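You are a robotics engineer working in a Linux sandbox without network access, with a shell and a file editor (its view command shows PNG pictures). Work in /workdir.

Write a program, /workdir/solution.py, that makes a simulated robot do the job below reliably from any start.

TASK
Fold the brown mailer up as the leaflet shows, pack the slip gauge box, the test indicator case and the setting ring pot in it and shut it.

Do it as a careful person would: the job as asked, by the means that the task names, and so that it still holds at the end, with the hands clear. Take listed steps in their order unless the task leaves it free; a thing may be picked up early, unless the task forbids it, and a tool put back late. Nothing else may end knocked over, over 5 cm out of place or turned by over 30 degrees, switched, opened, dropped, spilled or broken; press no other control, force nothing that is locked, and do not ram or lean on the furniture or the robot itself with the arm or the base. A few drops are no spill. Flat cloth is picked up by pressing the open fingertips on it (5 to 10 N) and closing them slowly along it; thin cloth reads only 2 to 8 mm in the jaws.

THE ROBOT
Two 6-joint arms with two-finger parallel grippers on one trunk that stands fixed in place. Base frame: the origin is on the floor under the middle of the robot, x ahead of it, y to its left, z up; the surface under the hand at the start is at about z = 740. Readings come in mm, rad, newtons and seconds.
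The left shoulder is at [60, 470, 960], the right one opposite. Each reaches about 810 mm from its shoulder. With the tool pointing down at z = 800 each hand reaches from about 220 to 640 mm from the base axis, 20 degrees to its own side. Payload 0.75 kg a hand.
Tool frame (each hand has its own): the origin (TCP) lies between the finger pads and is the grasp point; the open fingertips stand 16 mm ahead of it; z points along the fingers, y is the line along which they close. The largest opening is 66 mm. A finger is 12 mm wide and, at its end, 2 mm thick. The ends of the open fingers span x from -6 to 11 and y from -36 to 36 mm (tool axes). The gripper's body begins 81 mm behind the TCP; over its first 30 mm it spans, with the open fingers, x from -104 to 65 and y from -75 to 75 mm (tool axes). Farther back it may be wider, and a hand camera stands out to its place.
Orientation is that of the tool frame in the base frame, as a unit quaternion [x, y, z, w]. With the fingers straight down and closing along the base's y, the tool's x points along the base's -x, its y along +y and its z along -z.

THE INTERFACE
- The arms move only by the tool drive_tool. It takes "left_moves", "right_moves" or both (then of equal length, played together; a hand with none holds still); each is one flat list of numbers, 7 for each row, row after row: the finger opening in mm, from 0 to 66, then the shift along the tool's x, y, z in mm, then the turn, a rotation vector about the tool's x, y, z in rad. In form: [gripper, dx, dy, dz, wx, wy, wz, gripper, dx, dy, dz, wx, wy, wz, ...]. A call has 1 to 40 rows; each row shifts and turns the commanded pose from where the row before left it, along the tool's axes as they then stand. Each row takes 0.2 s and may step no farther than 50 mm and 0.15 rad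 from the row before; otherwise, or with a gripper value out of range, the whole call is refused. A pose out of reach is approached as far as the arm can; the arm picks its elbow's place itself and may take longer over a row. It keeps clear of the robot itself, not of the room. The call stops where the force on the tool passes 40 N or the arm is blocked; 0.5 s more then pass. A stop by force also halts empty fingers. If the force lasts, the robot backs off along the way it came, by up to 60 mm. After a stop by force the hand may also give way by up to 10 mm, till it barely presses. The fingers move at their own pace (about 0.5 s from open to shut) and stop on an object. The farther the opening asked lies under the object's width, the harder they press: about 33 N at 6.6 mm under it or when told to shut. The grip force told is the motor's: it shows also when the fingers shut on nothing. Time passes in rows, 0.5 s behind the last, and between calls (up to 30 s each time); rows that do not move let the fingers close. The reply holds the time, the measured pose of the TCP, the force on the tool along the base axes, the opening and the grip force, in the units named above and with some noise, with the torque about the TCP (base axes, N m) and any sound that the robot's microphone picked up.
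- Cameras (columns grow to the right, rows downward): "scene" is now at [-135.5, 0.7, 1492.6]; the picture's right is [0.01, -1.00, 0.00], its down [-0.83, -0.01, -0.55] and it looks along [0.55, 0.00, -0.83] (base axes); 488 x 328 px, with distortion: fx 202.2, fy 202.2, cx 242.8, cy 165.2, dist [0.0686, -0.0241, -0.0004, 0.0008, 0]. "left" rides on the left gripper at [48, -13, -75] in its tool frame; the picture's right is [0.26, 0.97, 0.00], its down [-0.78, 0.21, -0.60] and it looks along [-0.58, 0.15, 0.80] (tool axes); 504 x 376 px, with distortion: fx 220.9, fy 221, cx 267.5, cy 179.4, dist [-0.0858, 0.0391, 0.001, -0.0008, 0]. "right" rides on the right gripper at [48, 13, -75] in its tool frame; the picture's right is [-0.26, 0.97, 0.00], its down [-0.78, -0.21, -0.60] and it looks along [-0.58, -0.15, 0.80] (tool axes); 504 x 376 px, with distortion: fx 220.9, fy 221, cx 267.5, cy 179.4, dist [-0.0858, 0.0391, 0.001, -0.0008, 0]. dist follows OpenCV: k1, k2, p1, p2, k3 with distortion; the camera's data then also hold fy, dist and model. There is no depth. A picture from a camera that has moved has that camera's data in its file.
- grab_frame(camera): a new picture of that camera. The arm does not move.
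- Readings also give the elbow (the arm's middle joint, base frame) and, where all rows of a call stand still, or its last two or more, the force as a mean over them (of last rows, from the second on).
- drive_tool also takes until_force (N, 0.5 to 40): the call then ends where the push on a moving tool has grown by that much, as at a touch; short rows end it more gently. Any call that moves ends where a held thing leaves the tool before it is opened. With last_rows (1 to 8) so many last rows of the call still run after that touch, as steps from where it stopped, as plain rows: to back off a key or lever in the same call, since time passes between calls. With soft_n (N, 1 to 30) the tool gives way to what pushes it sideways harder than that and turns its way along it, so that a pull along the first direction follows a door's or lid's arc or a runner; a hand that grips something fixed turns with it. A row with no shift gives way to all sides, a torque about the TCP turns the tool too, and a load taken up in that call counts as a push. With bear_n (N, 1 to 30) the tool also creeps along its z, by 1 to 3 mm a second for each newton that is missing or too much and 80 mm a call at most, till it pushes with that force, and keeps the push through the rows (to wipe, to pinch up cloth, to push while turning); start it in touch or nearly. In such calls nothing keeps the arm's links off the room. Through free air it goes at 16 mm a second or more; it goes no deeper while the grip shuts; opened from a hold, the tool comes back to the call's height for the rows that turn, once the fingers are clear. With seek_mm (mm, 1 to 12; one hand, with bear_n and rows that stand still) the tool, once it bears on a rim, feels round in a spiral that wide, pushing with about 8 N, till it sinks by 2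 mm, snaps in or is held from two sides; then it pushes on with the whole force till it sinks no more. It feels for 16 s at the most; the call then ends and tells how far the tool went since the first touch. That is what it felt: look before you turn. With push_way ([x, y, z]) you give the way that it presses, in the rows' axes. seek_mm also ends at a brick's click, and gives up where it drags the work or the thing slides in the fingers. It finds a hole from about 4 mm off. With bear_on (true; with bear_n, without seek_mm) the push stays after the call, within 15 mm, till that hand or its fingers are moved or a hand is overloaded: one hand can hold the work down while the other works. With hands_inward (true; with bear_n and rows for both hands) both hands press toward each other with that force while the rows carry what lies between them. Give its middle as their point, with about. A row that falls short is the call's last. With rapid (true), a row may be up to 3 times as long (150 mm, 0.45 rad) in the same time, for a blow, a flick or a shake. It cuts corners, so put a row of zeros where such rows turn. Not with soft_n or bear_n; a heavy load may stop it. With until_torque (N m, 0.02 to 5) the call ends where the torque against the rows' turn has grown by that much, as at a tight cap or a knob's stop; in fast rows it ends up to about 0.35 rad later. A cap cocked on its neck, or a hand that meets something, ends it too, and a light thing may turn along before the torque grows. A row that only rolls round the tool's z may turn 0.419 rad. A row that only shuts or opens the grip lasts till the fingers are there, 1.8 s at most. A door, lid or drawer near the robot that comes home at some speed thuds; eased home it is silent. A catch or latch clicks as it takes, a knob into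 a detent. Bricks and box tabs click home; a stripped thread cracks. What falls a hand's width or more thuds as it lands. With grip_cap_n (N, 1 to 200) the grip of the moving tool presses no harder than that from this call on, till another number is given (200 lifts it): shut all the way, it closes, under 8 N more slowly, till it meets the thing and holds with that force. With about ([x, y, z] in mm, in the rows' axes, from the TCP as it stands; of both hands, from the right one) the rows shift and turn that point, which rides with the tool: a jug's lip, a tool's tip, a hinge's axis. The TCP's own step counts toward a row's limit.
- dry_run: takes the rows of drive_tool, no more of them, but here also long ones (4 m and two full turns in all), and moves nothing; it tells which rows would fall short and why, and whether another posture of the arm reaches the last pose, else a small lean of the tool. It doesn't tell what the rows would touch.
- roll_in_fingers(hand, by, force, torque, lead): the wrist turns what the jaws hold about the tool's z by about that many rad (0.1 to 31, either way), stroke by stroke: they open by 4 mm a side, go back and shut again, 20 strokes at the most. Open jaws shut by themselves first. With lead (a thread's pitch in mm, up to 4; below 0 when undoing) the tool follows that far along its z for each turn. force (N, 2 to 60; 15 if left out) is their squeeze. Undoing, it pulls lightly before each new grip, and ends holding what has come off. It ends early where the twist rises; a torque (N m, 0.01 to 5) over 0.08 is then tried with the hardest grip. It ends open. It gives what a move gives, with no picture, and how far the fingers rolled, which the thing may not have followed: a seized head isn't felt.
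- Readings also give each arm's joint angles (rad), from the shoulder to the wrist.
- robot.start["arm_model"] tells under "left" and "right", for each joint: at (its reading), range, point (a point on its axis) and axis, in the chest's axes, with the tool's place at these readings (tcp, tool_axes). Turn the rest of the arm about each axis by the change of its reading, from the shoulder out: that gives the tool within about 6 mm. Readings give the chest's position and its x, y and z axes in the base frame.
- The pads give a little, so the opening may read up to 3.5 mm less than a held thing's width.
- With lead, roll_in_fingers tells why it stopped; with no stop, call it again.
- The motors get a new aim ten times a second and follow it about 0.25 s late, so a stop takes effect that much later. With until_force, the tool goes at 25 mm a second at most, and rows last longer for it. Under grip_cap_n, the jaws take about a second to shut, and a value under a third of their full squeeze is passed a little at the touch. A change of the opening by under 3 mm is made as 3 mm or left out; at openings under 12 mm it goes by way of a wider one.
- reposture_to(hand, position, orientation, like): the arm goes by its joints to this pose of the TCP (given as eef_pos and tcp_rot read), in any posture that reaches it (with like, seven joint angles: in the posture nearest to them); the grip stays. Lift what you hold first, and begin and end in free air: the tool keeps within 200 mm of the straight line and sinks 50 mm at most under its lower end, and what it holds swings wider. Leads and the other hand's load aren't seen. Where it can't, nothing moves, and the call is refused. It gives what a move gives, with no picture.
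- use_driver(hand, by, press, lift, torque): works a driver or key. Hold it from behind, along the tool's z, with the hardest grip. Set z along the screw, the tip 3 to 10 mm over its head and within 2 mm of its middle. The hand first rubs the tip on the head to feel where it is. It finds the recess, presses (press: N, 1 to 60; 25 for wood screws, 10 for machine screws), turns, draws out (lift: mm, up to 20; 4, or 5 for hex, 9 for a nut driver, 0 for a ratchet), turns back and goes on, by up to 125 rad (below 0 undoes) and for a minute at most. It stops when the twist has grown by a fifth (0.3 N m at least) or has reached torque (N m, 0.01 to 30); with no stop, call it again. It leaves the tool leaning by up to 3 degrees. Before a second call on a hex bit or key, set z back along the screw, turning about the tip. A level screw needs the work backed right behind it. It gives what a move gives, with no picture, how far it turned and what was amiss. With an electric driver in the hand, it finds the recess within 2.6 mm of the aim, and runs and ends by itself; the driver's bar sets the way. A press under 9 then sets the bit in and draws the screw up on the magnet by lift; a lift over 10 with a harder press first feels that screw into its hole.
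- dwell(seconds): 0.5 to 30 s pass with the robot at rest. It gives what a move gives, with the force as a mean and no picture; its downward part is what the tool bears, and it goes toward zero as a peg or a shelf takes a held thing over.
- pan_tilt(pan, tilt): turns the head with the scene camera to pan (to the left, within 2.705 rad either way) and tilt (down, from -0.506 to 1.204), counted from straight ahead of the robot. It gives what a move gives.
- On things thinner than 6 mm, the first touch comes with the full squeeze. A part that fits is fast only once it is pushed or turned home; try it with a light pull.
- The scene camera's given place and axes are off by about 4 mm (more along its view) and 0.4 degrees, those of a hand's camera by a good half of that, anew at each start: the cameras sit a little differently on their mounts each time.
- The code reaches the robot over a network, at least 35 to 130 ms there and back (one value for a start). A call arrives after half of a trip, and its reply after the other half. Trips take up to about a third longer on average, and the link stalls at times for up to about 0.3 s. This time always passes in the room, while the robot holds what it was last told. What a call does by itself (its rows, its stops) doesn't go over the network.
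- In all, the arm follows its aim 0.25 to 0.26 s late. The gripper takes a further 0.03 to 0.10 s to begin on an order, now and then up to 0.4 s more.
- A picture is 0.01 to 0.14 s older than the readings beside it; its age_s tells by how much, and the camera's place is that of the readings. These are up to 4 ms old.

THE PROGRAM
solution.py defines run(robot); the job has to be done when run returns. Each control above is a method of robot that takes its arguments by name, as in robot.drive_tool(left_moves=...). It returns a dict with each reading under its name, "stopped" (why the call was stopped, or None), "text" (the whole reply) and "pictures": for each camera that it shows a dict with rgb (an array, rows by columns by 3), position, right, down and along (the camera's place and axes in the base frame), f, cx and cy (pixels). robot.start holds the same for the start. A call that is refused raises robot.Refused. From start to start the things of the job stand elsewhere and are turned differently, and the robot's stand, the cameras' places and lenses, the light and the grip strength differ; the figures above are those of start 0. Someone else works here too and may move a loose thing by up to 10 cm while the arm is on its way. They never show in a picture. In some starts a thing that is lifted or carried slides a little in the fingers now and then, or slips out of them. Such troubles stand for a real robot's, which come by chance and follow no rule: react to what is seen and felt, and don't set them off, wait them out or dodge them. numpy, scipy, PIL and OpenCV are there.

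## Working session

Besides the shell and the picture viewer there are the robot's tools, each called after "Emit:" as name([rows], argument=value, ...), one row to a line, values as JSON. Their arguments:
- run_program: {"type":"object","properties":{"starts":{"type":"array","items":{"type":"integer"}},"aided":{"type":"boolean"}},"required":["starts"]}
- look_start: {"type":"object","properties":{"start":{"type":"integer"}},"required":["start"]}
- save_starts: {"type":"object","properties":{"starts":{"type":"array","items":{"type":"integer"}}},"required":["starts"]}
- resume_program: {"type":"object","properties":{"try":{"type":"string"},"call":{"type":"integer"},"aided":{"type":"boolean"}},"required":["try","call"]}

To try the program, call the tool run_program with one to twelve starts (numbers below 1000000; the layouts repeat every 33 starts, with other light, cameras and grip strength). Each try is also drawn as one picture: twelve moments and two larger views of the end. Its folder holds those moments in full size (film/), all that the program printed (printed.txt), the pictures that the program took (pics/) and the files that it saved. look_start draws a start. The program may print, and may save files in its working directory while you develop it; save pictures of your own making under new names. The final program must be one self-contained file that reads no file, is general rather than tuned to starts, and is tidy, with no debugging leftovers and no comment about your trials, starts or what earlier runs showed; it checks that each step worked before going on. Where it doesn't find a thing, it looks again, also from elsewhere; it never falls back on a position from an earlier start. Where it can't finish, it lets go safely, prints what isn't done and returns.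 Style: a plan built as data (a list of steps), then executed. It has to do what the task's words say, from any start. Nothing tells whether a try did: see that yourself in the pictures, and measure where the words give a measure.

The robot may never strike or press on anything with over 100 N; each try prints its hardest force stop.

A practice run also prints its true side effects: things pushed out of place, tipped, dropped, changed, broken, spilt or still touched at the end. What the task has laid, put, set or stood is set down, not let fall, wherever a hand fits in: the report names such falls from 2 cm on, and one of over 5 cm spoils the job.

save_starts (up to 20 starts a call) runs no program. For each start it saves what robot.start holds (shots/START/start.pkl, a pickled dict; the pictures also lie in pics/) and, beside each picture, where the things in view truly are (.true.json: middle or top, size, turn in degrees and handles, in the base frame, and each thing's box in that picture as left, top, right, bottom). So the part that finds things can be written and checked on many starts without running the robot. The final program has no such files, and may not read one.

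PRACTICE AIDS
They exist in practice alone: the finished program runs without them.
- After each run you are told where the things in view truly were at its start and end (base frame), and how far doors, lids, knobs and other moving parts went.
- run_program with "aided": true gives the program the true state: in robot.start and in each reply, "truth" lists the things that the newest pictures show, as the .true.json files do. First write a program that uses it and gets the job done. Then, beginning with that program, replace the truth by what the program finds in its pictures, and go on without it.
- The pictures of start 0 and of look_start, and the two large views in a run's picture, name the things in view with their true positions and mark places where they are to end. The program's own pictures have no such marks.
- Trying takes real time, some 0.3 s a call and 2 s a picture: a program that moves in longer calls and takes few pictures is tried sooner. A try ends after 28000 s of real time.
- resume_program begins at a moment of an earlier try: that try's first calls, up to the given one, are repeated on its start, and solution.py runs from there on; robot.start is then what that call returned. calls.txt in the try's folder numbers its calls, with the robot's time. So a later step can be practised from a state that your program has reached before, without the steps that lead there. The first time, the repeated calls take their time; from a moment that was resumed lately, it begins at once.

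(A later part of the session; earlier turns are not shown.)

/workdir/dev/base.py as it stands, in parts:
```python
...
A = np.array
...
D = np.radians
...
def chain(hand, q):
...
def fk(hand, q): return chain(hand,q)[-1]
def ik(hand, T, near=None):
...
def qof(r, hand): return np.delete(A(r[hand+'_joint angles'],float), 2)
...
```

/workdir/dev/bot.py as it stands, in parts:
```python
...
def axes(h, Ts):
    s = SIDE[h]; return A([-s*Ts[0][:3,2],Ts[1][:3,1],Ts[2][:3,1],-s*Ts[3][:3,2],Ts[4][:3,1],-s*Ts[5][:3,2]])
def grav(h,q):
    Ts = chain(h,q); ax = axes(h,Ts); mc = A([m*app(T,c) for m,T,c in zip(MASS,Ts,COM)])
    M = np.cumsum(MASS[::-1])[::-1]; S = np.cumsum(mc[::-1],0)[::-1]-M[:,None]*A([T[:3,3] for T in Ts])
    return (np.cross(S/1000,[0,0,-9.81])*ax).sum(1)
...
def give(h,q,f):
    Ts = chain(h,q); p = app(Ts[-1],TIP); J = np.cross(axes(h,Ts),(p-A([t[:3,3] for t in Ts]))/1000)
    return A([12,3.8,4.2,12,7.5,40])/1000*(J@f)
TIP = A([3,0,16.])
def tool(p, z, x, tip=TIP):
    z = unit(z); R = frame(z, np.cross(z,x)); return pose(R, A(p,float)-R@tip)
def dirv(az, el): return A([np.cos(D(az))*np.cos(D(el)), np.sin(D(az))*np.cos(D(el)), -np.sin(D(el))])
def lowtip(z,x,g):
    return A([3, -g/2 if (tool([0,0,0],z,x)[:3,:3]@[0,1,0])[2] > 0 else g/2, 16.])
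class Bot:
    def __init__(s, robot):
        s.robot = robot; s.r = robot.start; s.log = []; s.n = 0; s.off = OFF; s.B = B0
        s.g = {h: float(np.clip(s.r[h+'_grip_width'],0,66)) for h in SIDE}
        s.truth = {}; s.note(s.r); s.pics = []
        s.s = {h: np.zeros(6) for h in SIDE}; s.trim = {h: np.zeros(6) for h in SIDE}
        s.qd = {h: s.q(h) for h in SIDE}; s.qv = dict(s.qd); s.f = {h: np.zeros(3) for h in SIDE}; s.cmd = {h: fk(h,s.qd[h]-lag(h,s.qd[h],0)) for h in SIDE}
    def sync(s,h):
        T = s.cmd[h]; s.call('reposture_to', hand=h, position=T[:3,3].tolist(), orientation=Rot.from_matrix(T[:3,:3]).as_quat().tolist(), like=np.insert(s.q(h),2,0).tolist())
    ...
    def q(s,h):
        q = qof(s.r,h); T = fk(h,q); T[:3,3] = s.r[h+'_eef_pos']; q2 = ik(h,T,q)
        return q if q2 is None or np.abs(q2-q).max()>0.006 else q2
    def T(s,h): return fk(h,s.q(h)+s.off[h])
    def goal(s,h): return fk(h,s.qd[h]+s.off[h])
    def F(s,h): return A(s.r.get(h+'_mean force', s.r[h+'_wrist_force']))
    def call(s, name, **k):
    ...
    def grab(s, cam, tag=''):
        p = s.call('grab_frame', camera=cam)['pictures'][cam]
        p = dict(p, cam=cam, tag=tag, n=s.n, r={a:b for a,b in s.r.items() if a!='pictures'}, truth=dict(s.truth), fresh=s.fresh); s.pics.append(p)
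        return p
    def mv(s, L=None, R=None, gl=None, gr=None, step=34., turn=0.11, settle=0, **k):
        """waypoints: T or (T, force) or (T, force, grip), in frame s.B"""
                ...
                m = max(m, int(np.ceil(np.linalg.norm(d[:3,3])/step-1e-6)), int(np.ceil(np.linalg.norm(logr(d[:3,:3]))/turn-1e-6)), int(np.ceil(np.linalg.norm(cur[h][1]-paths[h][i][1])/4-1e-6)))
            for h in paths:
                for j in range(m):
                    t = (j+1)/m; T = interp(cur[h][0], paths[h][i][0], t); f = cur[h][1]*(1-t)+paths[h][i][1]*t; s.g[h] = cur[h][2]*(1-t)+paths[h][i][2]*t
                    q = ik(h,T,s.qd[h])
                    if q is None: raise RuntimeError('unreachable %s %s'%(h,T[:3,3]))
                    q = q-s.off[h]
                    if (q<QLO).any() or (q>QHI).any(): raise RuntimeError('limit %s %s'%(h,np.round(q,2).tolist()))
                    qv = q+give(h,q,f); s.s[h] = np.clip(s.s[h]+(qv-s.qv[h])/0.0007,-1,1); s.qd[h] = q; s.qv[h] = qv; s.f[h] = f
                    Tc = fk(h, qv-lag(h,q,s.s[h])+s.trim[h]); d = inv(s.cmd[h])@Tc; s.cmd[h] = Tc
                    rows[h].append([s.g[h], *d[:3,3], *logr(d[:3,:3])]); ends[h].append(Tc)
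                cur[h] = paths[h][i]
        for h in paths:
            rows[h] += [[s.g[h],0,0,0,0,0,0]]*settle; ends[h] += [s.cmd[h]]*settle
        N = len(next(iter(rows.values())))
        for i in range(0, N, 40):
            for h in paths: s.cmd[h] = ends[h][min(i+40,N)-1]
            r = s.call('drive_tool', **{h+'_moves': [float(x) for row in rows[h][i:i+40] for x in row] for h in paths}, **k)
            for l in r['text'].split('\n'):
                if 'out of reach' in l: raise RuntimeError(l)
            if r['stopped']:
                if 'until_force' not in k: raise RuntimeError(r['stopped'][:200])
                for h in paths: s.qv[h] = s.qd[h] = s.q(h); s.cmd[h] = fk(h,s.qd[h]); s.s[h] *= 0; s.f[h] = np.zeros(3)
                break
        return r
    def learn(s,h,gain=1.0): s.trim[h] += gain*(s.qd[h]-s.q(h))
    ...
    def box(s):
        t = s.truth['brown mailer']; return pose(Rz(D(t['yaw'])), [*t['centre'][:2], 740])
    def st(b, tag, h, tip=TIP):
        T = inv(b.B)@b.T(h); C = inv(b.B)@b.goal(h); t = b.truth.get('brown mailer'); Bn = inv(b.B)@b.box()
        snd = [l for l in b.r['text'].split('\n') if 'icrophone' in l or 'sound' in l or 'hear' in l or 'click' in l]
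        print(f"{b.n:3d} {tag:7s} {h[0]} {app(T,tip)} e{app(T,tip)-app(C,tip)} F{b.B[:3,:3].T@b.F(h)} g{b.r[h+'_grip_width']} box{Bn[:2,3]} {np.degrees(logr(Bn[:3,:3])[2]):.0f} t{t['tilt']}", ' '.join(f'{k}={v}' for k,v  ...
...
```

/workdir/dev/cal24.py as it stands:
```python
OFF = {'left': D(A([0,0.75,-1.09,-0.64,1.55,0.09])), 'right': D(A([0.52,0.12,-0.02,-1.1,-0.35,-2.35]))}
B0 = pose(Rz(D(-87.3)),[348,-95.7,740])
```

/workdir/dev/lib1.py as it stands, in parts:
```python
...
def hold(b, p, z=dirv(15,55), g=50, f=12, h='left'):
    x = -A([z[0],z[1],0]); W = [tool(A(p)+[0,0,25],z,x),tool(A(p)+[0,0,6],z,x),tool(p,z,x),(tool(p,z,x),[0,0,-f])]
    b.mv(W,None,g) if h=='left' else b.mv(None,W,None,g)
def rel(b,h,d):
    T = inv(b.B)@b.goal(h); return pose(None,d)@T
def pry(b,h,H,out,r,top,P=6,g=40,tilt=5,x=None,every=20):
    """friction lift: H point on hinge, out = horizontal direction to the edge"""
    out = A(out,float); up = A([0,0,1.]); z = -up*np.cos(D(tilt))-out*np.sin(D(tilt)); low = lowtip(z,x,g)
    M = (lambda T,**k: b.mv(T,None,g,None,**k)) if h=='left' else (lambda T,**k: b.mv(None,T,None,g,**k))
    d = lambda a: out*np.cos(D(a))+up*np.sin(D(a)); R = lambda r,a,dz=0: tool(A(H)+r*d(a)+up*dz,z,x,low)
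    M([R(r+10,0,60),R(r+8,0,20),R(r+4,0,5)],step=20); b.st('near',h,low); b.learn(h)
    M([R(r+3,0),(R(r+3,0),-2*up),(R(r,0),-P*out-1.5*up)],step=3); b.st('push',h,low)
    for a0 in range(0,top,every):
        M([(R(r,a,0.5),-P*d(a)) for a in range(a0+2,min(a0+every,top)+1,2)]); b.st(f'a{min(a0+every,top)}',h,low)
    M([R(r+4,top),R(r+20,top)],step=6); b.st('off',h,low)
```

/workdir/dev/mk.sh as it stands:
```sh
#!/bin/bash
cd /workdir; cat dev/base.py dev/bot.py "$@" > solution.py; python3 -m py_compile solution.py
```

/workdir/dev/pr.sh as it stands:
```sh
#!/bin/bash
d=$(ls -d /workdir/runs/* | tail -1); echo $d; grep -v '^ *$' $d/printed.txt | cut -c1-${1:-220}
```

```bash
cd /workdir; cat > /tmp/k3.py <<'E'
import sys,glob,pickle; sys.path.insert(0,'/workdir/dev')
exec(open('/workdir/dev/base.py').read()); src=open('/workdir/dev/bot.py').read(); exec(src[:src.index('class Bot')])
np.set_printoptions(precision=2)
L=pickle.load(open(glob.glob(f'runs/{sys.argv[1]}*/log.pkl')[0],'rb'))['log']; h=sys.argv[2]; q0=None
for n,name,k,r,cmd in L:
    if name not in('drive_tool','dwell') or not int(sys.argv[3])<=n<=int(sys.argv[4]): continue
    q=qof(r,h); T=fk(h,q); T[:3,3]=r[h+'_eef_pos']; q2=ik(h,T,q)
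    if q2 is not None and np.abs(q2-q).max()<0.006: q=q2
    qc=ik(h,cmd[h],q); Ts=chain(h,q); ax=axes(h,Ts); p=Ts[-1][:3,3]
    Jv=np.cross(ax,(p-A([t[:3,3] for t in Ts]))/1000)
    tau=Jv@A(r.get(h+'_mean force',r[h+'_wrist_force']))+ax@A(r[h+'_wrist_torque'])
    if q0 is None: q0=q; print('q',q,'G',grav(h,q))
    print(f'{n:2d}',' | '.join(f'{d:5.0f} {a:5.1f} {b:5.2f}' for d,a,b in zip((q-q0)*1000,(q-qc)*1000,tau))); q0=q
E
python3 /tmp/k3.py 019 right 3 22; python3 /tmp/k3.py 018 right 3 8;  python3 /tmp/k3.py 016 right 11 25
```

```text
q [0.5  1.1  0.75 0.1  1.26 0.52] G [ 0.   10.47  4.14 -0.02  0.14  0.01]
 3     0  -2.1  0.49 |     0   9.3  0.27 |     0  14.5  1.33 |     0  -2.4  0.05 |     0   4.1  1.34 |     0  -5.7 -0.02
 4     3  -2.4  0.30 |    10  42.1  1.37 |   -13   7.2  0.72 |    -0  -1.0 -0.02 |    -4   4.3  0.03 |    10  -1.7 -0.01
 5     4  -3.2 -0.27 |     7   5.0  0.72 |    -8  20.9  1.51 |     0   2.5 -0.13 |     6  -7.7  1.24 |     2  -5.9  0.00
 6     6  -2.8  0.63 |     3  17.5  0.61 |   -19   2.7  1.42 |    -0  -2.7  0.07 |     8   5.3  1.22 |     6  -0.2 -0.03
 7     9   0.6  0.26 |    -0  26.9 -0.61 |    -4  -1.0 -0.89 |     2  -2.8  0.12 |    -3   6.6 -0.62 |     1   1.1 -0.01
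 8     0   0.9  0.06 |   -10  39.3  0.03 |    11  10.9 -1.30 |     0  -1.2  0.08 |    -0 -10.5 -1.49 |    -0   0.1  0.02
 9    -1  -0.3  0.24 |    -9  37.9  0.43 |    -2  11.4 -1.15 |    -0   0.4  0.13 |    10 -10.4 -1.54 |    -0  -1.6  0.01
10     0  -0.9 -0.27 |    -4  40.1  0.73 |     1  16.1  0.19 |     0   2.2 -0.12 |    14  -7.3 -0.22 |     2  -1.4  0.00
11     1  -0.3 -0.08 |     1  41.0  0.71 |    -7   9.4 -0.01 |    -2   0.0 -0.01 |     5  -2.6 -0.43 |     1  -0.3 -0.01
12     0  -0.1 -0.02 |    -4  36.9  0.60 |     5  14.0 -0.11 |     0   0.1  0.04 |    -4  -7.1 -0.49 |    -0  -0.5  0.01
13     0   0.0  0.03 |     0  37.0  0.53 |    -4  10.1 -0.15 |    -0   0.0  0.04 |     4  -3.3 -0.47 |     1  -0.0  0.00
14   -21  -1.0 -0.22 |     6   9.0  0.51 |    40  14.6  1.45 |    -7  -2.8 -0.12 |   -34   2.9  1.35 |   -16  -5.1 -0.02
15     0  -1.1 -0.11 |    14  44.2  0.53 |   -20   1.0 -0.38 |     5  -3.6 -0.05 |    -4   3.4 -0.70 |     3  -2.5  0.01
16     6   0.0 -0.15 |    12  13.0  0.57 |   -17   5.9  1.55 |    -1  -1.4 -0.06 |    16   1.0  1.38 |    10   1.7  0.04
17     2  -3.9 -0.25 |     1  24.3  0.67 |    -5   1.8  0.92 |     5  -6.0 -0.15 |     2   8.2  0.66 |    -3  -1.1  0.01
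18    -0 -10.5 -0.17 |     0  34.2  0.66 |    -3  -0.9  1.03 |     2  -6.1 -0.18 |     0  13.0  0.77 |    -1  -1.8 -0.02
19     1 -21.6 -2.24 |    -3  46.5  0.98 |     4   3.9  0.20 |    -0 -10.6 -0.79 |    -9   5.4 -0.34 |     1  -0.9 -0.00
20    25   2.8 -0.50 |    -8  46.5  0.90 |     3   7.6 -0.03 |     8  -1.2 -0.13 |    11  -0.2 -0.58 |    -1  -2.9  0.04
21    -0   2.2  0.64 |   -11  42.7  0.16 |     2  12.3 -0.94 |    -0   0.3  0.23 |     3  -7.2 -1.18 |     2  -2.6 -0.01
22     0   1.6 -0.44 |   -10  39.5  0.39 |     3  19.2 -0.61 |    -1   1.2 -0.08 |     6 -12.0 -0.92 |     1  -3.6  0.02
q [0.5  1.1  0.74 0.1  1.27 0.53] G [ 0.   10.48  4.15 -0.02  0.14  0.01]
 3     0   0.9  0.52 |     0  10.3  0.24 |     0  10.4  1.27 |     0  -4.3  0.08 |     0  10.2  1.31 |     0   2.2 -0.01
 4     7 -32.4 -1.59 |    20  11.4 -2.29 |   -24   8.8 -0.55 |     6 -10.9 -0.59 |    -2   6.2  0.72 |    -3  -4.5  0.04
 5     3 -31.1 -1.49 |   -20  39.5  0.54 |    -5  20.5 -0.95 |    -2  -3.4 -0.51 |    19  -9.9 -1.37 |     3  -8.5 -0.03
 6     3 -32.3 -2.07 |    19  13.7  1.18 |   -63  13.0  2.10 |    -5  -4.2 -0.72 |    65   4.0  1.76 |    22  -2.0  0.02
 7    41   1.4  0.24 |    31   3.3  1.59 |   -94  24.5  1.88 |    -0   1.4  0.07 |    57  -9.3  1.39 |    20  -4.0 -0.01
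 8   -35   2.5 -0.08 |   -62  48.8 -0.77 |    43 -10.6 -1.79 |    -4  -1.1  0.06 |    10  12.2 -1.73 |   -13   2.5  0.03
q [0.53 0.52 1.92 0.17 0.66 0.46] G [ 0.    7.08  2.85 -0.01  0.14  0.01]
11     0  -4.7 -0.09 |     0   6.8  0.37 |     0   9.5  1.03 |     0  -2.6 -0.11 |     0   7.1  0.56 |     0  -5.1 -0.02
12     7  -3.1 -0.59 |    13   6.4 -2.65 |     1  -6.6 -2.20 |     3   2.2 -0.09 |   -17   2.9 -0.54 |     4  -5.5 -0.00
13     2 -30.2 -1.62 |    -1  16.5  1.07 |    -2  16.4  2.46 |     2  -5.8 -0.72 |    -1   4.3  1.00 |     7 -10.3 -0.05
14     3 -28.3 -2.16 |   -21  34.3  1.17 |    -6  12.3  0.98 |   -11  -5.1 -0.67 |    28   0.0  0.11 |    13  -5.1  0.08
15     3 -29.1 -1.81 |   -20  32.2  1.61 |    -4  14.2  1.38 |    -7  -6.7 -0.69 |    22  -3.1  0.21 |    10  -6.3 -0.03
16     4 -31.4 -2.07 |   -17  28.6  0.79 |    -5  18.6  0.88 |    -5  -6.2 -0.74 |    22  -7.1  0.14 |    12  -8.2  0.01
18     4 -35.7 -1.85 |    -5  33.2  0.63 |   -17  15.1  1.09 |    -3  -3.1 -0.71 |    31  -1.1  0.35 |    10 -15.0 -0.01
19    10 -35.9 -2.05 |    -9  29.4  0.75 |   -16  16.7  1.90 |   -11  -8.8 -0.84 |    27   1.8  0.82 |    27  -7.0 -0.01
20    22 -25.5 -1.91 |    -4  14.9 -0.01 |   -26  10.8  0.74 |    -2  -5.1 -0.71 |    24   3.6  0.33 |    15 -11.9  0.02
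22     9 -29.3 -1.93 |     3  -1.6 -1.41 |   -16  17.7  1.60 |    -8  -7.8 -0.82 |    17   0.8  1.45 |    26  -6.6  0.01
23    10 -32.1 -1.87 |     4  -7.0 -3.19 |   -20  22.3  1.66 |    -4  -7.1 -0.84 |    20   4.3  2.22 |    19  -8.6  0.00
24    31 -14.8 -0.34 |    11  -9.6 -5.22 |   -41   6.6 -0.53 |    -5  -7.4 -0.19 |    22  13.7  1.71 |    36   7.5  0.05
25   -77   0.1 -0.06 |  -112  29.2  0.04 |   101   0.0 -1.00 |    17  -4.0 -0.01 |     6  -3.2 -0.72 |  -104  -1.5 -0.02
```

```bash
cd /workdir; sed -i 's|(qv-s.qv\[h\])/0.0007|(qv-s.qv[h])/0.002|; s|A(\[12,3.8,4.2,12,7.5,40\])|A([15,3.3,3.8,10,7,40])|' dev/bot.py
sed -i 's|M(\[R(r+3,0),(R(r+3,0),-2\*up),(R(r,0),-P\*out-1.5\*up)\],step=3)|M([R(r+3,0),(R(r+3,0),-3*up),(R(r,0),-P*out-3*up)],step=3)|' dev/lib1.py
cat > dev/e9.py <<'E'
def main(b):
    b.sync('right'); b.grab('right'); b.B = b.box(); h='right'
    z = dirv(90,85); x = [1,0,0]; low = lowtip(z,x,40)
    b.mv(None,[rel(b,h,[0,0,30]),tool([50,-125,100],z,x,low)]); b.grab('right')
    pry(b,'right',[50,-56.5,0],[0,-1,0],53.1,70,P=10,x=x,every=6)
    b.grab('right')
E
dev/mk.sh dev/cal24.py dev/lib1.py dev/e9.py
```

```text
(no output)
```

Emit:
resume_program(try="017_start24", call=13, aided=true)

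```text
start 24: the program ran to its end; ended at 44 s after 20 calls; force stops 0; side effects: parcel is still touched; picture: runs/020_start24/film.png
truly, at the start (base frame, mm): brown mailer middle [348.0, -96.0, 741.0], turned -87.0 degrees; slip gauge box middle [553.0, 241.0, 754.0], turned -89.0 degrees; brown mailer inside top [352.0, -96.0, 743.0], turned -87.0 degrees; test indicator case middle [473.0, 246.0, 754.0], turned -98.0 degrees; setting ring pot middle [395.0, 250.0, 754.0], turned -93.0 degrees; outgoing tray middle [473.0, 246.0, 747.0], turned -93.0 degrees; red banana plug middle [552.0, 345.0, 746.0], turned -90.0 degrees; red banana plug middle [552.0, 385.0, 746.0], turned -90.0 degrees; yellow banana plug middle [552.0, 430.0, 746.0], turned -90.0 degrees; brown mailer front wall middle [265.0, -99.0, 741.0], turned to 0.0 degrees (shut 90.0, open 0.0); brown mailer left front ear middle [261.0, 20.0, 741.0], turned to -0.0 degrees (shut 90.0, open 0.0); brown mailer left outer wall middle [342.0, 29.0, 741.0], turned to -0.0 degrees (shut 90.0, open 0.0); brown mailer left inner wall middle [340.0, 88.0, 741.0], turned to 0.0 degrees (shut 90.0, open 0.0); brown mailer left wall top middle [341.0, 59.0, 741.0], turned to 0.0 degrees (shut 90.0, open 0.0); brown mailer right front ear middle [272.0, -219.0, 741.0], turned to -0.0 degrees (shut 90.0, open 0.0); brown mailer back wall middle [431.0, -92.0, 741.0], turned to -0.0 degrees (shut 90.0, open 0.0)
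truly, at the end (base frame, mm): brown mailer middle [403.0, -51.0, 741.0], turned -86.0 degrees; slip gauge box middle [553.0, 241.0, 754.0], turned -89.0 degrees; brown mailer inside top [407.0, -50.0, 743.0], turned -86.0 degrees; test indicator case middle [473.0, 246.0, 754.0], turned -98.0 degrees; setting ring pot middle [395.0, 250.0, 754.0], turned -93.0 degrees; brown mailer left outer wall middle [393.0, 74.0, 742.0], turned to 0.1 degrees (shut 90.0, open 0.0); brown mailer back wall middle [486.0, -44.0, 742.0], turned to 0.0 degrees (shut 90.0, open 0.0); brown mailer front wall middle [320.0, -57.0, 742.0], turned to 0.0 degrees (shut 90.0, open 0.0); brown mailer left back ear middle [475.0, 75.0, 742.0], turned to 0.0 degrees (shut 90.0, open 0.0); brown mailer left wall top middle [391.0, 104.0, 742.0], turned to -0.0 degrees (shut 90.0, open 0.0); brown mailer left front ear middle [312.0, 62.0, 742.0], turned to 0.0 degrees (shut 90.0, open 0.0); brown mailer right front ear middle [330.0, -176.0, 742.0], turned to 0.0 degrees (shut 90.0, open 0.0); brown mailer left inner wall middle [388.0, 133.0, 742.0], turned to -0.0 degrees (shut 90.0, open 0.0); brown mailer right outer wall middle [412.0, -175.0, 742.0], turned to 0.0 degrees (shut 90.0, open 0.0); brown mailer right wall top middle [415.0, -205.0, 742.0], turned to 0.0 degrees (shut 90.0, open 0.0); brown mailer left lid wing middle [560.0, 68.0, 742.0], turned to 0.0 degrees (shut 90.0, open 0.0)
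truly, parts that move: brown mailer front wall turns from 90 (shut) to 0 (open) degrees: 0 at the start, 0 to 0 on the way, 0 at the end; brown mailer left front ear turns from 90 (shut) to 0 (open) degrees: -0 at the start, -0 to -0 on the way, 0 at the end; brown mailer left outer wall turns from 90 (shut) to 0 (open) degrees: -0 at the start, -0 to 0.1 on the way, 0.1 at the end; brown mailer left inner wall turns from 90 (shut) to 0 (open) degrees: 0 at the start, 0 to 0 on the way, -0 at the end; brown mailer left wall top turns from 90 (shut) to 0 (open) degrees: 0 at the start, 0 to 0 on the way, -0 at the end; brown mailer right front ear turns from 90 (shut) to 0 (open) degrees: -0 at the start, -0 to -0 on the way, 0 at the end; brown mailer back wall turns from 90 (shut) to 0 (open) degrees: -0 at the start, -0 to -0 on the way, 0 at the end; brown mailer left back ear turns from 90 (shut) to 0 (open) degrees: 0 at the start, 0 to 0 on the way, 0 at the end
```

```bash
cd /workdir; dev/pr.sh; python3 /tmp/k3.py 020 right 3 18
```

```text
/workdir/runs/020_start24
  5 near    r [  49.7 -113.4    5.6] e[-0.3  0.2  0.6] F[ 2.1 -1.3  0.3] g40.2 box[0. 0.] 0 t0  
  6 push    r [  50.4 -103.6    0.1] e[0.4 6.  0.1] F[ 3.6 -9.5  4.4] g41.7 box[-1.  3.] 2 t0  
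  7 a6      r [ 60.4 -82.9   8.2] e[10.4 26.4  2.1] F[-0.5  0.7 -2.6] g40.2 box[-1.  9.] 4 t0  
  8 a12     r [ 60.4 -82.6  12.2] e[10.4 25.9  0.7] F[ 0.1  0.5 -2.9] g40.2 box[-1.  9.] 4 t0  
  9 a18     r [ 59.6 -82.4  17.8] e[ 9.6 24.6  0.9] F[-1.1  1.6 -1.3] g40.2 box[-1.  9.] 4 t0  
 10 a24     r [ 60.9 -83.4  21.3] e[10.9 21.6 -0.8] F[-0.3 -0.1 -3.7] g40.2 box[-1.  9.] 4 t0  
 11 a30     r [ 61.  -82.4  25.1] e[11.  20.1 -2. ] F[ 0.3  0.2 -2. ] g40.2 box[-1.  9.] 4 t0  
 12 a36     r [ 60.8 -82.   28.8] e[10.8 17.5 -2.9] F[-0.5  0.4 -2.9] g40.2 box[-1.  9.] 4 t0  
 13 a42     r [ 60.7 -80.5  32. ] e[10.7 15.4 -4.1] F[-0.  -0.4 -3.4] g40.2 box[-1.  9.] 4 t0  
 14 a48     r [ 59.7 -78.   35.7] e[ 9.7 14.1 -4.3] F[ 0.   0.5 -2.1] g40.2 box[-1.  9.] 4 t0  
 15 a54     r [ 59.5 -76.6  39.1] e[ 9.5 11.1 -4.4] F[-0.8 -1.3 -1.7] g40.2 box[-1.  9.] 4 t0  
 16 a60     r [ 58.6 -73.4  42.7] e[ 8.6  9.6 -3.8] F[ 1.5 -1.9  0.8] g40.2 box[-1.  9.] 4 t0  
 17 a66     r [ 59.2 -72.2  41.4] e[ 9.2  5.9 -7.6] F[ 3.  -1.6  0.4] g40.2 box[-1.  9.] 4 t0  
 18 a70     r [ 58.9 -70.   42.3] e[ 8.9  4.7 -8.1] F[ 3.1 -1.1  0.3] g40.2 box[-1.  9.] 4 t0  
 19 off     r [ 50.3 -81.3  68.8] e[0.3 0.2 0.1] F[-3.1  1.8 -1.4] g40.2 box[-1.  9.] 4 t0  
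q [ 1.05  0.39  1.73 -0.07  0.98 -0.42] G [ 0.    7.24  3.7  -0.    0.15 -0.01]
 3     0   1.9  0.18 |     0  26.8  0.13 |     0   3.2 -1.05 |     0   1.1  0.09 |     0   3.6 -0.72 |     0   6.5  0.05
 5   -25   3.6 -0.04 |   207   1.6  0.40 |    25  16.8  0.99 |   -19   0.9  0.05 |  -234   1.2  0.54 |     2   0.4  0.02
 6   -21  46.0  2.64 |    22   5.5 -0.28 |   -19  16.0  2.41 |     3  13.9  0.96 |    -6   5.5  1.53 |    -7   0.4 -0.03
 7   -49  -2.9 -0.15 |   -15  32.8  0.92 |    -8  10.6  0.17 |    -7   3.0  0.05 |    15  -1.2 -0.22 |    -1   2.0  0.04
 8    -0  -2.3 -0.22 |    -7  35.3  1.16 |    -4   8.0  0.48 |     0  -2.1 -0.01 |    14  -0.8 -0.11 |    -1   5.2  0.02
 9     1   0.1 -0.26 |   -14  29.7  0.13 |     3  13.6 -0.55 |    -0  -5.8 -0.11 |     4 -10.6 -0.46 |    -2   7.8 -0.01
10     0   1.9  0.19 |    -5  31.7  1.57 |    -5  13.3  0.74 |     4  -4.0 -0.04 |    21  -4.0 -0.06 |   -14  -0.0 -0.07
11    -2   2.3 -0.12 |    -6  31.1  0.83 |    -4  15.2  0.43 |     1  -5.4 -0.08 |    12  -7.0 -0.05 |    -4   3.1 -0.03
12    -3   1.8 -0.01 |    -5  30.0  1.10 |    -6  17.2  0.35 |     9   1.0  0.02 |    13  -8.6 -0.19 |    -9   2.1  0.01
13    -1   3.7  0.12 |    -2  30.6  1.49 |   -10  16.9  0.83 |    -2  -3.9  0.15 |    16  -7.5 -0.01 |     0  11.1  0.03
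14    -3   4.4 -0.17 |    -2  30.0  0.82 |   -12  15.0  0.32 |     0  -6.4 -0.09 |    13  -8.6 -0.11 |   -13   7.5 -0.01
15    -3   5.1  0.70 |    -1  25.8  0.70 |   -13  14.2  0.37 |     4  -5.2  0.25 |    19  -3.0 -0.07 |    -8   9.4 -0.00
16    -5   3.8  0.28 |    -0  10.3 -0.09 |   -15  11.8  0.60 |     3  -5.1  0.10 |    15  -1.1  0.36 |   -12   7.9 -0.00
17    -5   3.3 -0.25 |     8   4.5  0.23 |   -10  15.1  1.05 |     6  -2.0 -0.07 |    10  -3.7  0.54 |   -19   0.2 -0.01
18    -4   2.2 -0.49 |     1   2.6  0.27 |    -6  18.5  1.03 |     1  -2.9 -0.16 |     3  -8.8  0.54 |    -6   1.9  0.01
```

```bash
cd /workdir; cat > dev/e9.py <<'E'
def main(b):
    b.sync('left'); b.sync('right'); b.grab('right'); b.B = b.box(); h='right'
    z = dirv(90,85); x = [1,0,0]; g = 40; low = lowtip(z,x,g); Lz = dirv(5,55)
    b.mv(tool([0,25,100],Lz,-dirv(5,0)),tool([30,-125,100],z,x,low),50,g); b.grab('right')
    hold(b,[0,25,3.5],Lz,f=20); b.st('hold','left'); b.B = b.box(); H = tool([0,25,3.5],Lz,-dirv(5,0))
    up = A([0,0,1.]); d = lambda a: A([0,-np.cos(D(a)),np.sin(D(a))]); R = lambda r,a,dz=0: tool(A([25,-56.5,dz])+r*d(a),z,x,low)
    b.mv(None,[R(61,0,20),R(57,0,5)],step=20); b.st('near',h,low); b.learn(h)
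    b.mv(None,[R(56,0),(R(56,0),-3*up)],step=3); b.st('down',h,low)
    for P in (3,6,9):
        b.mv((H,[0,-P*0.6,-20]),(R(53.1,0),-P*d(0)-3*up),step=3); b.st(f'push{P}',h,low)
    b.st('hold','left')
    b.mv(None,(R(53.1,0),-P*d(0))); b.st('unl',h,low)
    for a in [1,2,3,4,6,8,10,12,15,18,21,25,30,40,50]:
        b.mv(None,(R(53.1,a),-P*d(a)),step=2); b.st(f'a{a}',h,low)
E
dev/mk.sh dev/cal24.py dev/lib1.py dev/e9.py
```

```text
(no output)
```

Emit:
resume_program(try="016_start24", call=7, aided=true)

```text
start 24: the program ran to its end; ended at 41 s after 27 calls; force stops 0; side effects: parcel is still touched; picture: runs/021_start24/film.png
truly, at the start (base frame, mm): brown mailer middle [348.0, -96.0, 741.0], turned -87.0 degrees; slip gauge box middle [553.0, 241.0, 754.0], turned -89.0 degrees; brown mailer inside top [352.0, -96.0, 743.0], turned -87.0 degrees; test indicator case middle [473.0, 246.0, 754.0], turned -98.0 degrees; setting ring pot middle [395.0, 250.0, 754.0], turned -93.0 degrees; outgoing tray middle [473.0, 246.0, 747.0], turned -93.0 degrees; red banana plug middle [552.0, 345.0, 746.0], turned -90.0 degrees; red banana plug middle [552.0, 385.0, 746.0], turned -90.0 degrees; yellow banana plug middle [552.0, 430.0, 746.0], turned -90.0 degrees; brown mailer front wall middle [265.0, -99.0, 741.0], turned to 0.0 degrees (shut 90.0, open 0.0); brown mailer left front ear middle [261.0, 20.0, 741.0], turned to -0.0 degrees (shut 90.0, open 0.0); brown mailer left outer wall middle [342.0, 29.0, 741.0], turned to -0.0 degrees (shut 90.0, open 0.0); brown mailer left inner wall middle [340.0, 88.0, 741.0], turned to 0.0 degrees (shut 90.0, open 0.0); brown mailer left wall top middle [341.0, 59.0, 741.0], turned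 to 0.0 degrees (shut 90.0, open 0.0); brown mailer right front ear middle [272.0, -219.0, 741.0], turned to -0.0 degrees (shut 90.0, open 0.0); brown mailer back wall middle [431.0, -92.0, 741.0], turned to -0.0 degrees (shut 90.0, open 0.0)
truly, at the end (base frame, mm): brown mailer middle [394.0, -51.0, 741.0], turned -89.0 degrees; slip gauge box middle [553.0, 241.0, 754.0], turned -89.0 degrees; brown mailer inside top [398.0, -51.0, 743.0], turned -89.0 degrees; test indicator case middle [473.0, 246.0, 754.0], turned -98.0 degrees; setting ring pot middle [395.0, 250.0, 754.0], turned -93.0 degrees; brown mailer back wall middle [477.0, -50.0, 742.0], turned to 0.0 degrees (shut 90.0, open 0.0); brown mailer front wall middle [312.0, -52.0, 742.0], turned to 0.0 degrees (shut 90.0, open 0.0); brown mailer right front ear middle [314.0, -172.0, 742.0], turned to 0.0 degrees (shut 90.0, open 0.0); brown mailer right outer wall middle [395.0, -176.0, 742.0], turned to 0.0 degrees (shut 90.0, open 0.0); brown mailer left outer wall middle [393.0, 74.0, 742.0], turned to 0.0 degrees (shut 90.0, open 0.0); brown mailer left back ear middle [475.0, 69.0, 742.0], turned to 0.0 degrees (shut 90.0, open 0.0); brown mailer right back ear middle [477.0, -170.0, 742.0], turned to 0.0 degrees (shut 90.0, open 0.0); brown mailer lid middle [559.0, -50.0, 742.0], turned to -0.0 degrees (shut 90.0, open 0.0); brown mailer right wall top middle [396.0, -206.0, 742.0], turned to -0.0 degrees (shut 90.0, open 0.0); brown mailer left wall top middle [393.0, 104.0, 742.0], turned to -0.0 degrees (shut 90.0, open 0.0); brown mailer left front ear middle [311.0, 68.0, 742.0], turned to 0.0 degrees (shut 90.0, open 0.0)
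truly, parts that move: brown mailer front wall turns from 90 (shut) to 0 (open) degrees: 0 at the start, 0 to 10.1 on the way, 0 at the end; brown mailer left front ear turns from 90 (shut) to 0 (open) degrees: -0 at the start, -0 to -0 on the way, 0 at the end; brown mailer left outer wall turns from 90 (shut) to 0 (open) degrees: -0 at the start, -0 to -0 on the way, 0 at the end; brown mailer left inner wall turns from 90 (shut) to 0 (open) degrees: 0 at the start, 0 to 0 on the way, 0 at the end; brown mailer left wall top turns from 90 (shut) to 0 (open) degrees: 0 at the start, 0 to 0 on the way, -0 at the end; brown mailer right front ear turns from 90 (shut) to 0 (open) degrees: -0 at the start, -0 to -0 on the way, 0 at the end; brown mailer back wall turns from 90 (shut) to 0 (open) degrees: -0 at the start, -0 to -0 on the way, 0 at the end; brown mailer right outer wall turns from 90 (shut) to 0 (open) degrees: 0 at the start, 0 to 0 on the way, 0 at the end
```

```bash
cd /workdir; dev/pr.sh; python3 /tmp/k3.py 021 right 8 28
```

```text
/workdir/runs/021_start24
  6 hold    l [ 1.  25.7  5. ] e[1.  0.7 1.5] F[ 4.   4.4 20.9] g49.9 box[0. 0.] 0 t0  
  7 near    r [  24.1 -113.2    4.4] e[-0.9  0.3 -0.6] F[ 2.8 -2.3  1.7] g40.2 box[0. 0.] 0 t0  
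  8 down    r [  24.4 -112.4    0.4] e[-0.6  0.1  0.4] F[-0.5 -0.6  7.8] g39.8 box[0. 0.] 0 t0  
  9 push3   r [  24.1 -111.5    0.2] e[-0.9 -1.9  0.2] F[ 3.1 -6.   5.9] g41.0 box[0. 0.] 0 t0  
 10 push6   r [  25.  -107.9    0.1] e[-0.   1.7  0.1] F[ 1.4 -5.5  2.6] g41.3 box[0. 0.] 0 t0  
 11 push9   r [  25.  -107.4    0.1] e[0.  2.2 0.1] F[ 1.2 -9.1  1.8] g42.1 box[0. 0.] 0 t0  
 11 hold    l [ 1.  25.8  5. ] e[1.  0.8 1.5] F[ 4.2  9.6 22.6] g49.9 box[0. 0.] 0 t0  
 12 unl     r [  24.9 -107.4    0.4] e[-0.1  2.2  0.4] F[ 0.8 -8.4 -2.6] g41.7 box[0. 0.] 0 t0 fw=0.3 
 13 a1      r [  25.1 -107.1    0.8] e[ 0.1  2.5 -0.1] F[-1.  -7.9 -3.3] g42.1 box[0. 0.] 0 t0 fw=0.6 
 14 a2      r [  25.1 -107.     1.2] e[ 0.1  2.6 -0.7] F[-3.9 -6.9 -4. ] g42.1 box[0. 0.] 0 t0 fw=1.1 
 15 a3      r [  25.  -107.1    2. ] e[-0.   2.5 -0.8] F[-1.3 -7.6 -3.6] g42.1 box[0. 0.] 0 t0 fw=1.9 
 16 a4      r [  25.  -107.1    2.3] e[-0.   2.4 -1.4] F[-2.9 -6.5 -3.9] g42.1 box[0. 0.] 0 t0 fw=2.3 
 17 a6      r [  25.3 -107.3    5.3] e[ 0.3  2.  -0.3] F[-3.8 -6.6 -4.5] g41.3 box[0. 0.] 0 t0 fw=5 
 18 a8      r [  25.1 -107.7    6.1] e[ 0.1  1.4 -1.3] F[-2.4 -5.3 -4.5] g41.7 box[0. 0.] 1 t0 fw=6 
 19 a10     r [  25.  -107.4    7.5] e[ 0.   1.4 -1.7] F[-3.6 -5.5 -5. ] g41.7 box[0. 0.] 1 t0 fw=8 
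 20 a12     r [  25.1 -107.2    8.3] e[ 0.1  1.2 -2.8] F[-3.2 -5.9 -4.7] g41.3 box[0. 0.] 1 t0 fw=8 
 21 a15     r [  25.6 -106.9   10.4] e[ 0.6  0.9 -3.4] F[-2.  -6.6 -3.9] g41.7 box[0. 0.] 1 t0 fw=10 
 22 a18     r [ 36.9 -83.2  17.2] e[11.9 23.8  0.8] F[-0.7 -0.1 -2.8] g40.2 box[0. 0.] 1 t0  
 23 a21     r [ 36.8 -83.4  19.6] e[11.8 22.6  0.5] F[-0.4 -0.1 -2.2] g40.2 box[0. 0.] 1 t0  
 24 a25     r [ 36.8 -83.2  22. ] e[11.8 21.4 -0.4] F[-0.7 -0.5 -2.6] g40.2 box[0. 0.] 1 t0  
 25 a30     r [ 36.1 -82.5  25.8] e[11.1 20.  -0.7] F[-0.8  0.3 -2.2] g40.2 box[0. 0.] 1 t0  
 26 a40     r [ 36.4 -80.8  32.1] e[11.4 16.4 -2. ] F[-0.6  0.1 -2.7] g40.2 box[0. 0.] 1 t0  
 27 a50     r [ 37.5 -80.2  35.4] e[12.5 10.5 -5.3] F[ 0.8 -0.5 -8. ] g40.2 box[0. 0.] 1 t0  
q [ 1.05  0.67  1.64 -0.09  0.8  -0.4 ] G [ 0.    8.17  3.24 -0.    0.15 -0.01]
 8     0   4.0  0.34 |     0   1.7 -3.46 |     0   1.5 -1.67 |     0   1.0  0.14 |     0   0.2  0.08 |     0  -0.7  0.01
 9    -1  26.0  1.69 |     5   3.9 -1.59 |    -9  10.7  0.91 |     1   6.1  0.58 |     8   4.8  1.05 |    -6  -0.1 -0.06
10    -9  35.1  1.82 |     2  14.6 -0.25 |    -4   9.2  1.15 |     2  12.5  0.71 |     1  10.2  0.88 |     0   0.4  0.01
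11    -0  52.4  3.32 |     1  23.9  0.60 |    -1  10.4  2.13 |    -2  14.7  1.12 |     1  12.8  1.32 |    -0   0.3 -0.04
12    -1  51.8  3.10 |    -2  39.8  2.17 |     2  14.9  2.53 |     2  16.8  1.17 |    -2  10.5  0.88 |     2   2.3  0.03
13    -1  51.1  3.38 |    -1  40.6  2.21 |     0  14.4  2.06 |     0  16.3  1.20 |     1   5.2  0.60 |    -1   1.7 -0.01
14    -0  50.9  3.69 |    -1  41.6  2.02 |    -0  13.7  1.11 |     0  15.7  1.22 |     1   0.2  0.09 |    -0   1.7 -0.01
15     0  51.2  3.34 |    -3  40.7  2.22 |     2  15.2  1.92 |    -0  15.0  1.18 |    -1  -3.1  0.47 |     0   2.6 -0.01
16     0  51.3  3.32 |     0  42.7  2.00 |    -2  13.2  1.25 |     0  14.4  1.10 |     4  -1.4  0.12 |    -0   2.8 -0.04
17    -0  51.1  3.47 |    -7  38.6  2.00 |     2  15.4  0.97 |     2  14.8  1.22 |     6   0.0 -0.14 |    -0   3.8  0.08
18     1  52.4  2.65 |    -0  41.4  2.11 |    -3  13.5  1.19 |     0  13.6  0.96 |     6   2.0 -0.02 |    -1   3.5  0.04
19    -0  52.3  3.00 |    -3  41.6  2.20 |    -0  13.6  0.98 |    -0  11.9  1.09 |     2  -0.0 -0.17 |    -0   4.6  0.07
20    -1  51.6  3.13 |    -0  44.6  2.13 |    -3  11.1  1.09 |     2  12.4  1.06 |     6   1.7 -0.10 |    -1   4.8 -0.00
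21    -1  51.3  3.05 |    -4  44.3  2.03 |    -0  12.2  1.46 |     0  10.0  1.11 |     6   0.5  0.18 |    -1   6.0  0.06
22   -53  -0.7  0.25 |   -13  34.7  1.11 |    -3  10.9  0.37 |   -11  -2.4  0.11 |     6  -0.8 -0.19 |    -8   0.9 -0.01
23     1   0.7  0.15 |    -4  33.9  0.90 |    -1  11.8  0.34 |     0  -3.3  0.04 |     7  -1.1 -0.12 |     0   4.1  0.00
24    -0   1.8  0.39 |    -5  33.2  1.07 |    -1  14.3  0.42 |    -0  -4.7  0.11 |     6  -4.6 -0.14 |    -2   6.1 -0.00
25    -0   3.5  0.12 |    -7  30.9  0.79 |    -3  17.0  0.13 |    -0  -6.7  0.01 |     7 -10.0 -0.24 |    -3   8.8 -0.01
26    -5   3.5  0.12 |    -6  30.7  1.08 |   -15  16.3  0.37 |     7  -3.3  0.08 |    28  -6.0 -0.19 |   -21   0.9  0.01
27    -6   3.2  0.05 |     0  32.7  4.40 |   -14  20.2  2.82 |    12   4.6  0.23 |    27  -2.8  0.69 |   -22  -5.7 -0.10
```

```bash
cd /workdir; ls; ls dev runs | head -80
```

```text
__pycache__
dev
pics
runs
shots
solution.py
start0
dev:
base.py
bot.py
cal24.py
e1.py
e2.py
e3.py
e4.py
e5.py
e6.py
e7.py
e8.py
e9.py
flat.py
lib1.py
mk.sh
mont.py
pr.sh
tr.py
txt.py

runs:
002_start1
004_start0
005_start24
006_start24
007_start24
008_start24
009_start24
010_start24
011_start24
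012_start24
012_start5
013_start24
014_start24
015_start24
016_start24
017_start24
018_start24
019_start24
020_start24
021_start24
```

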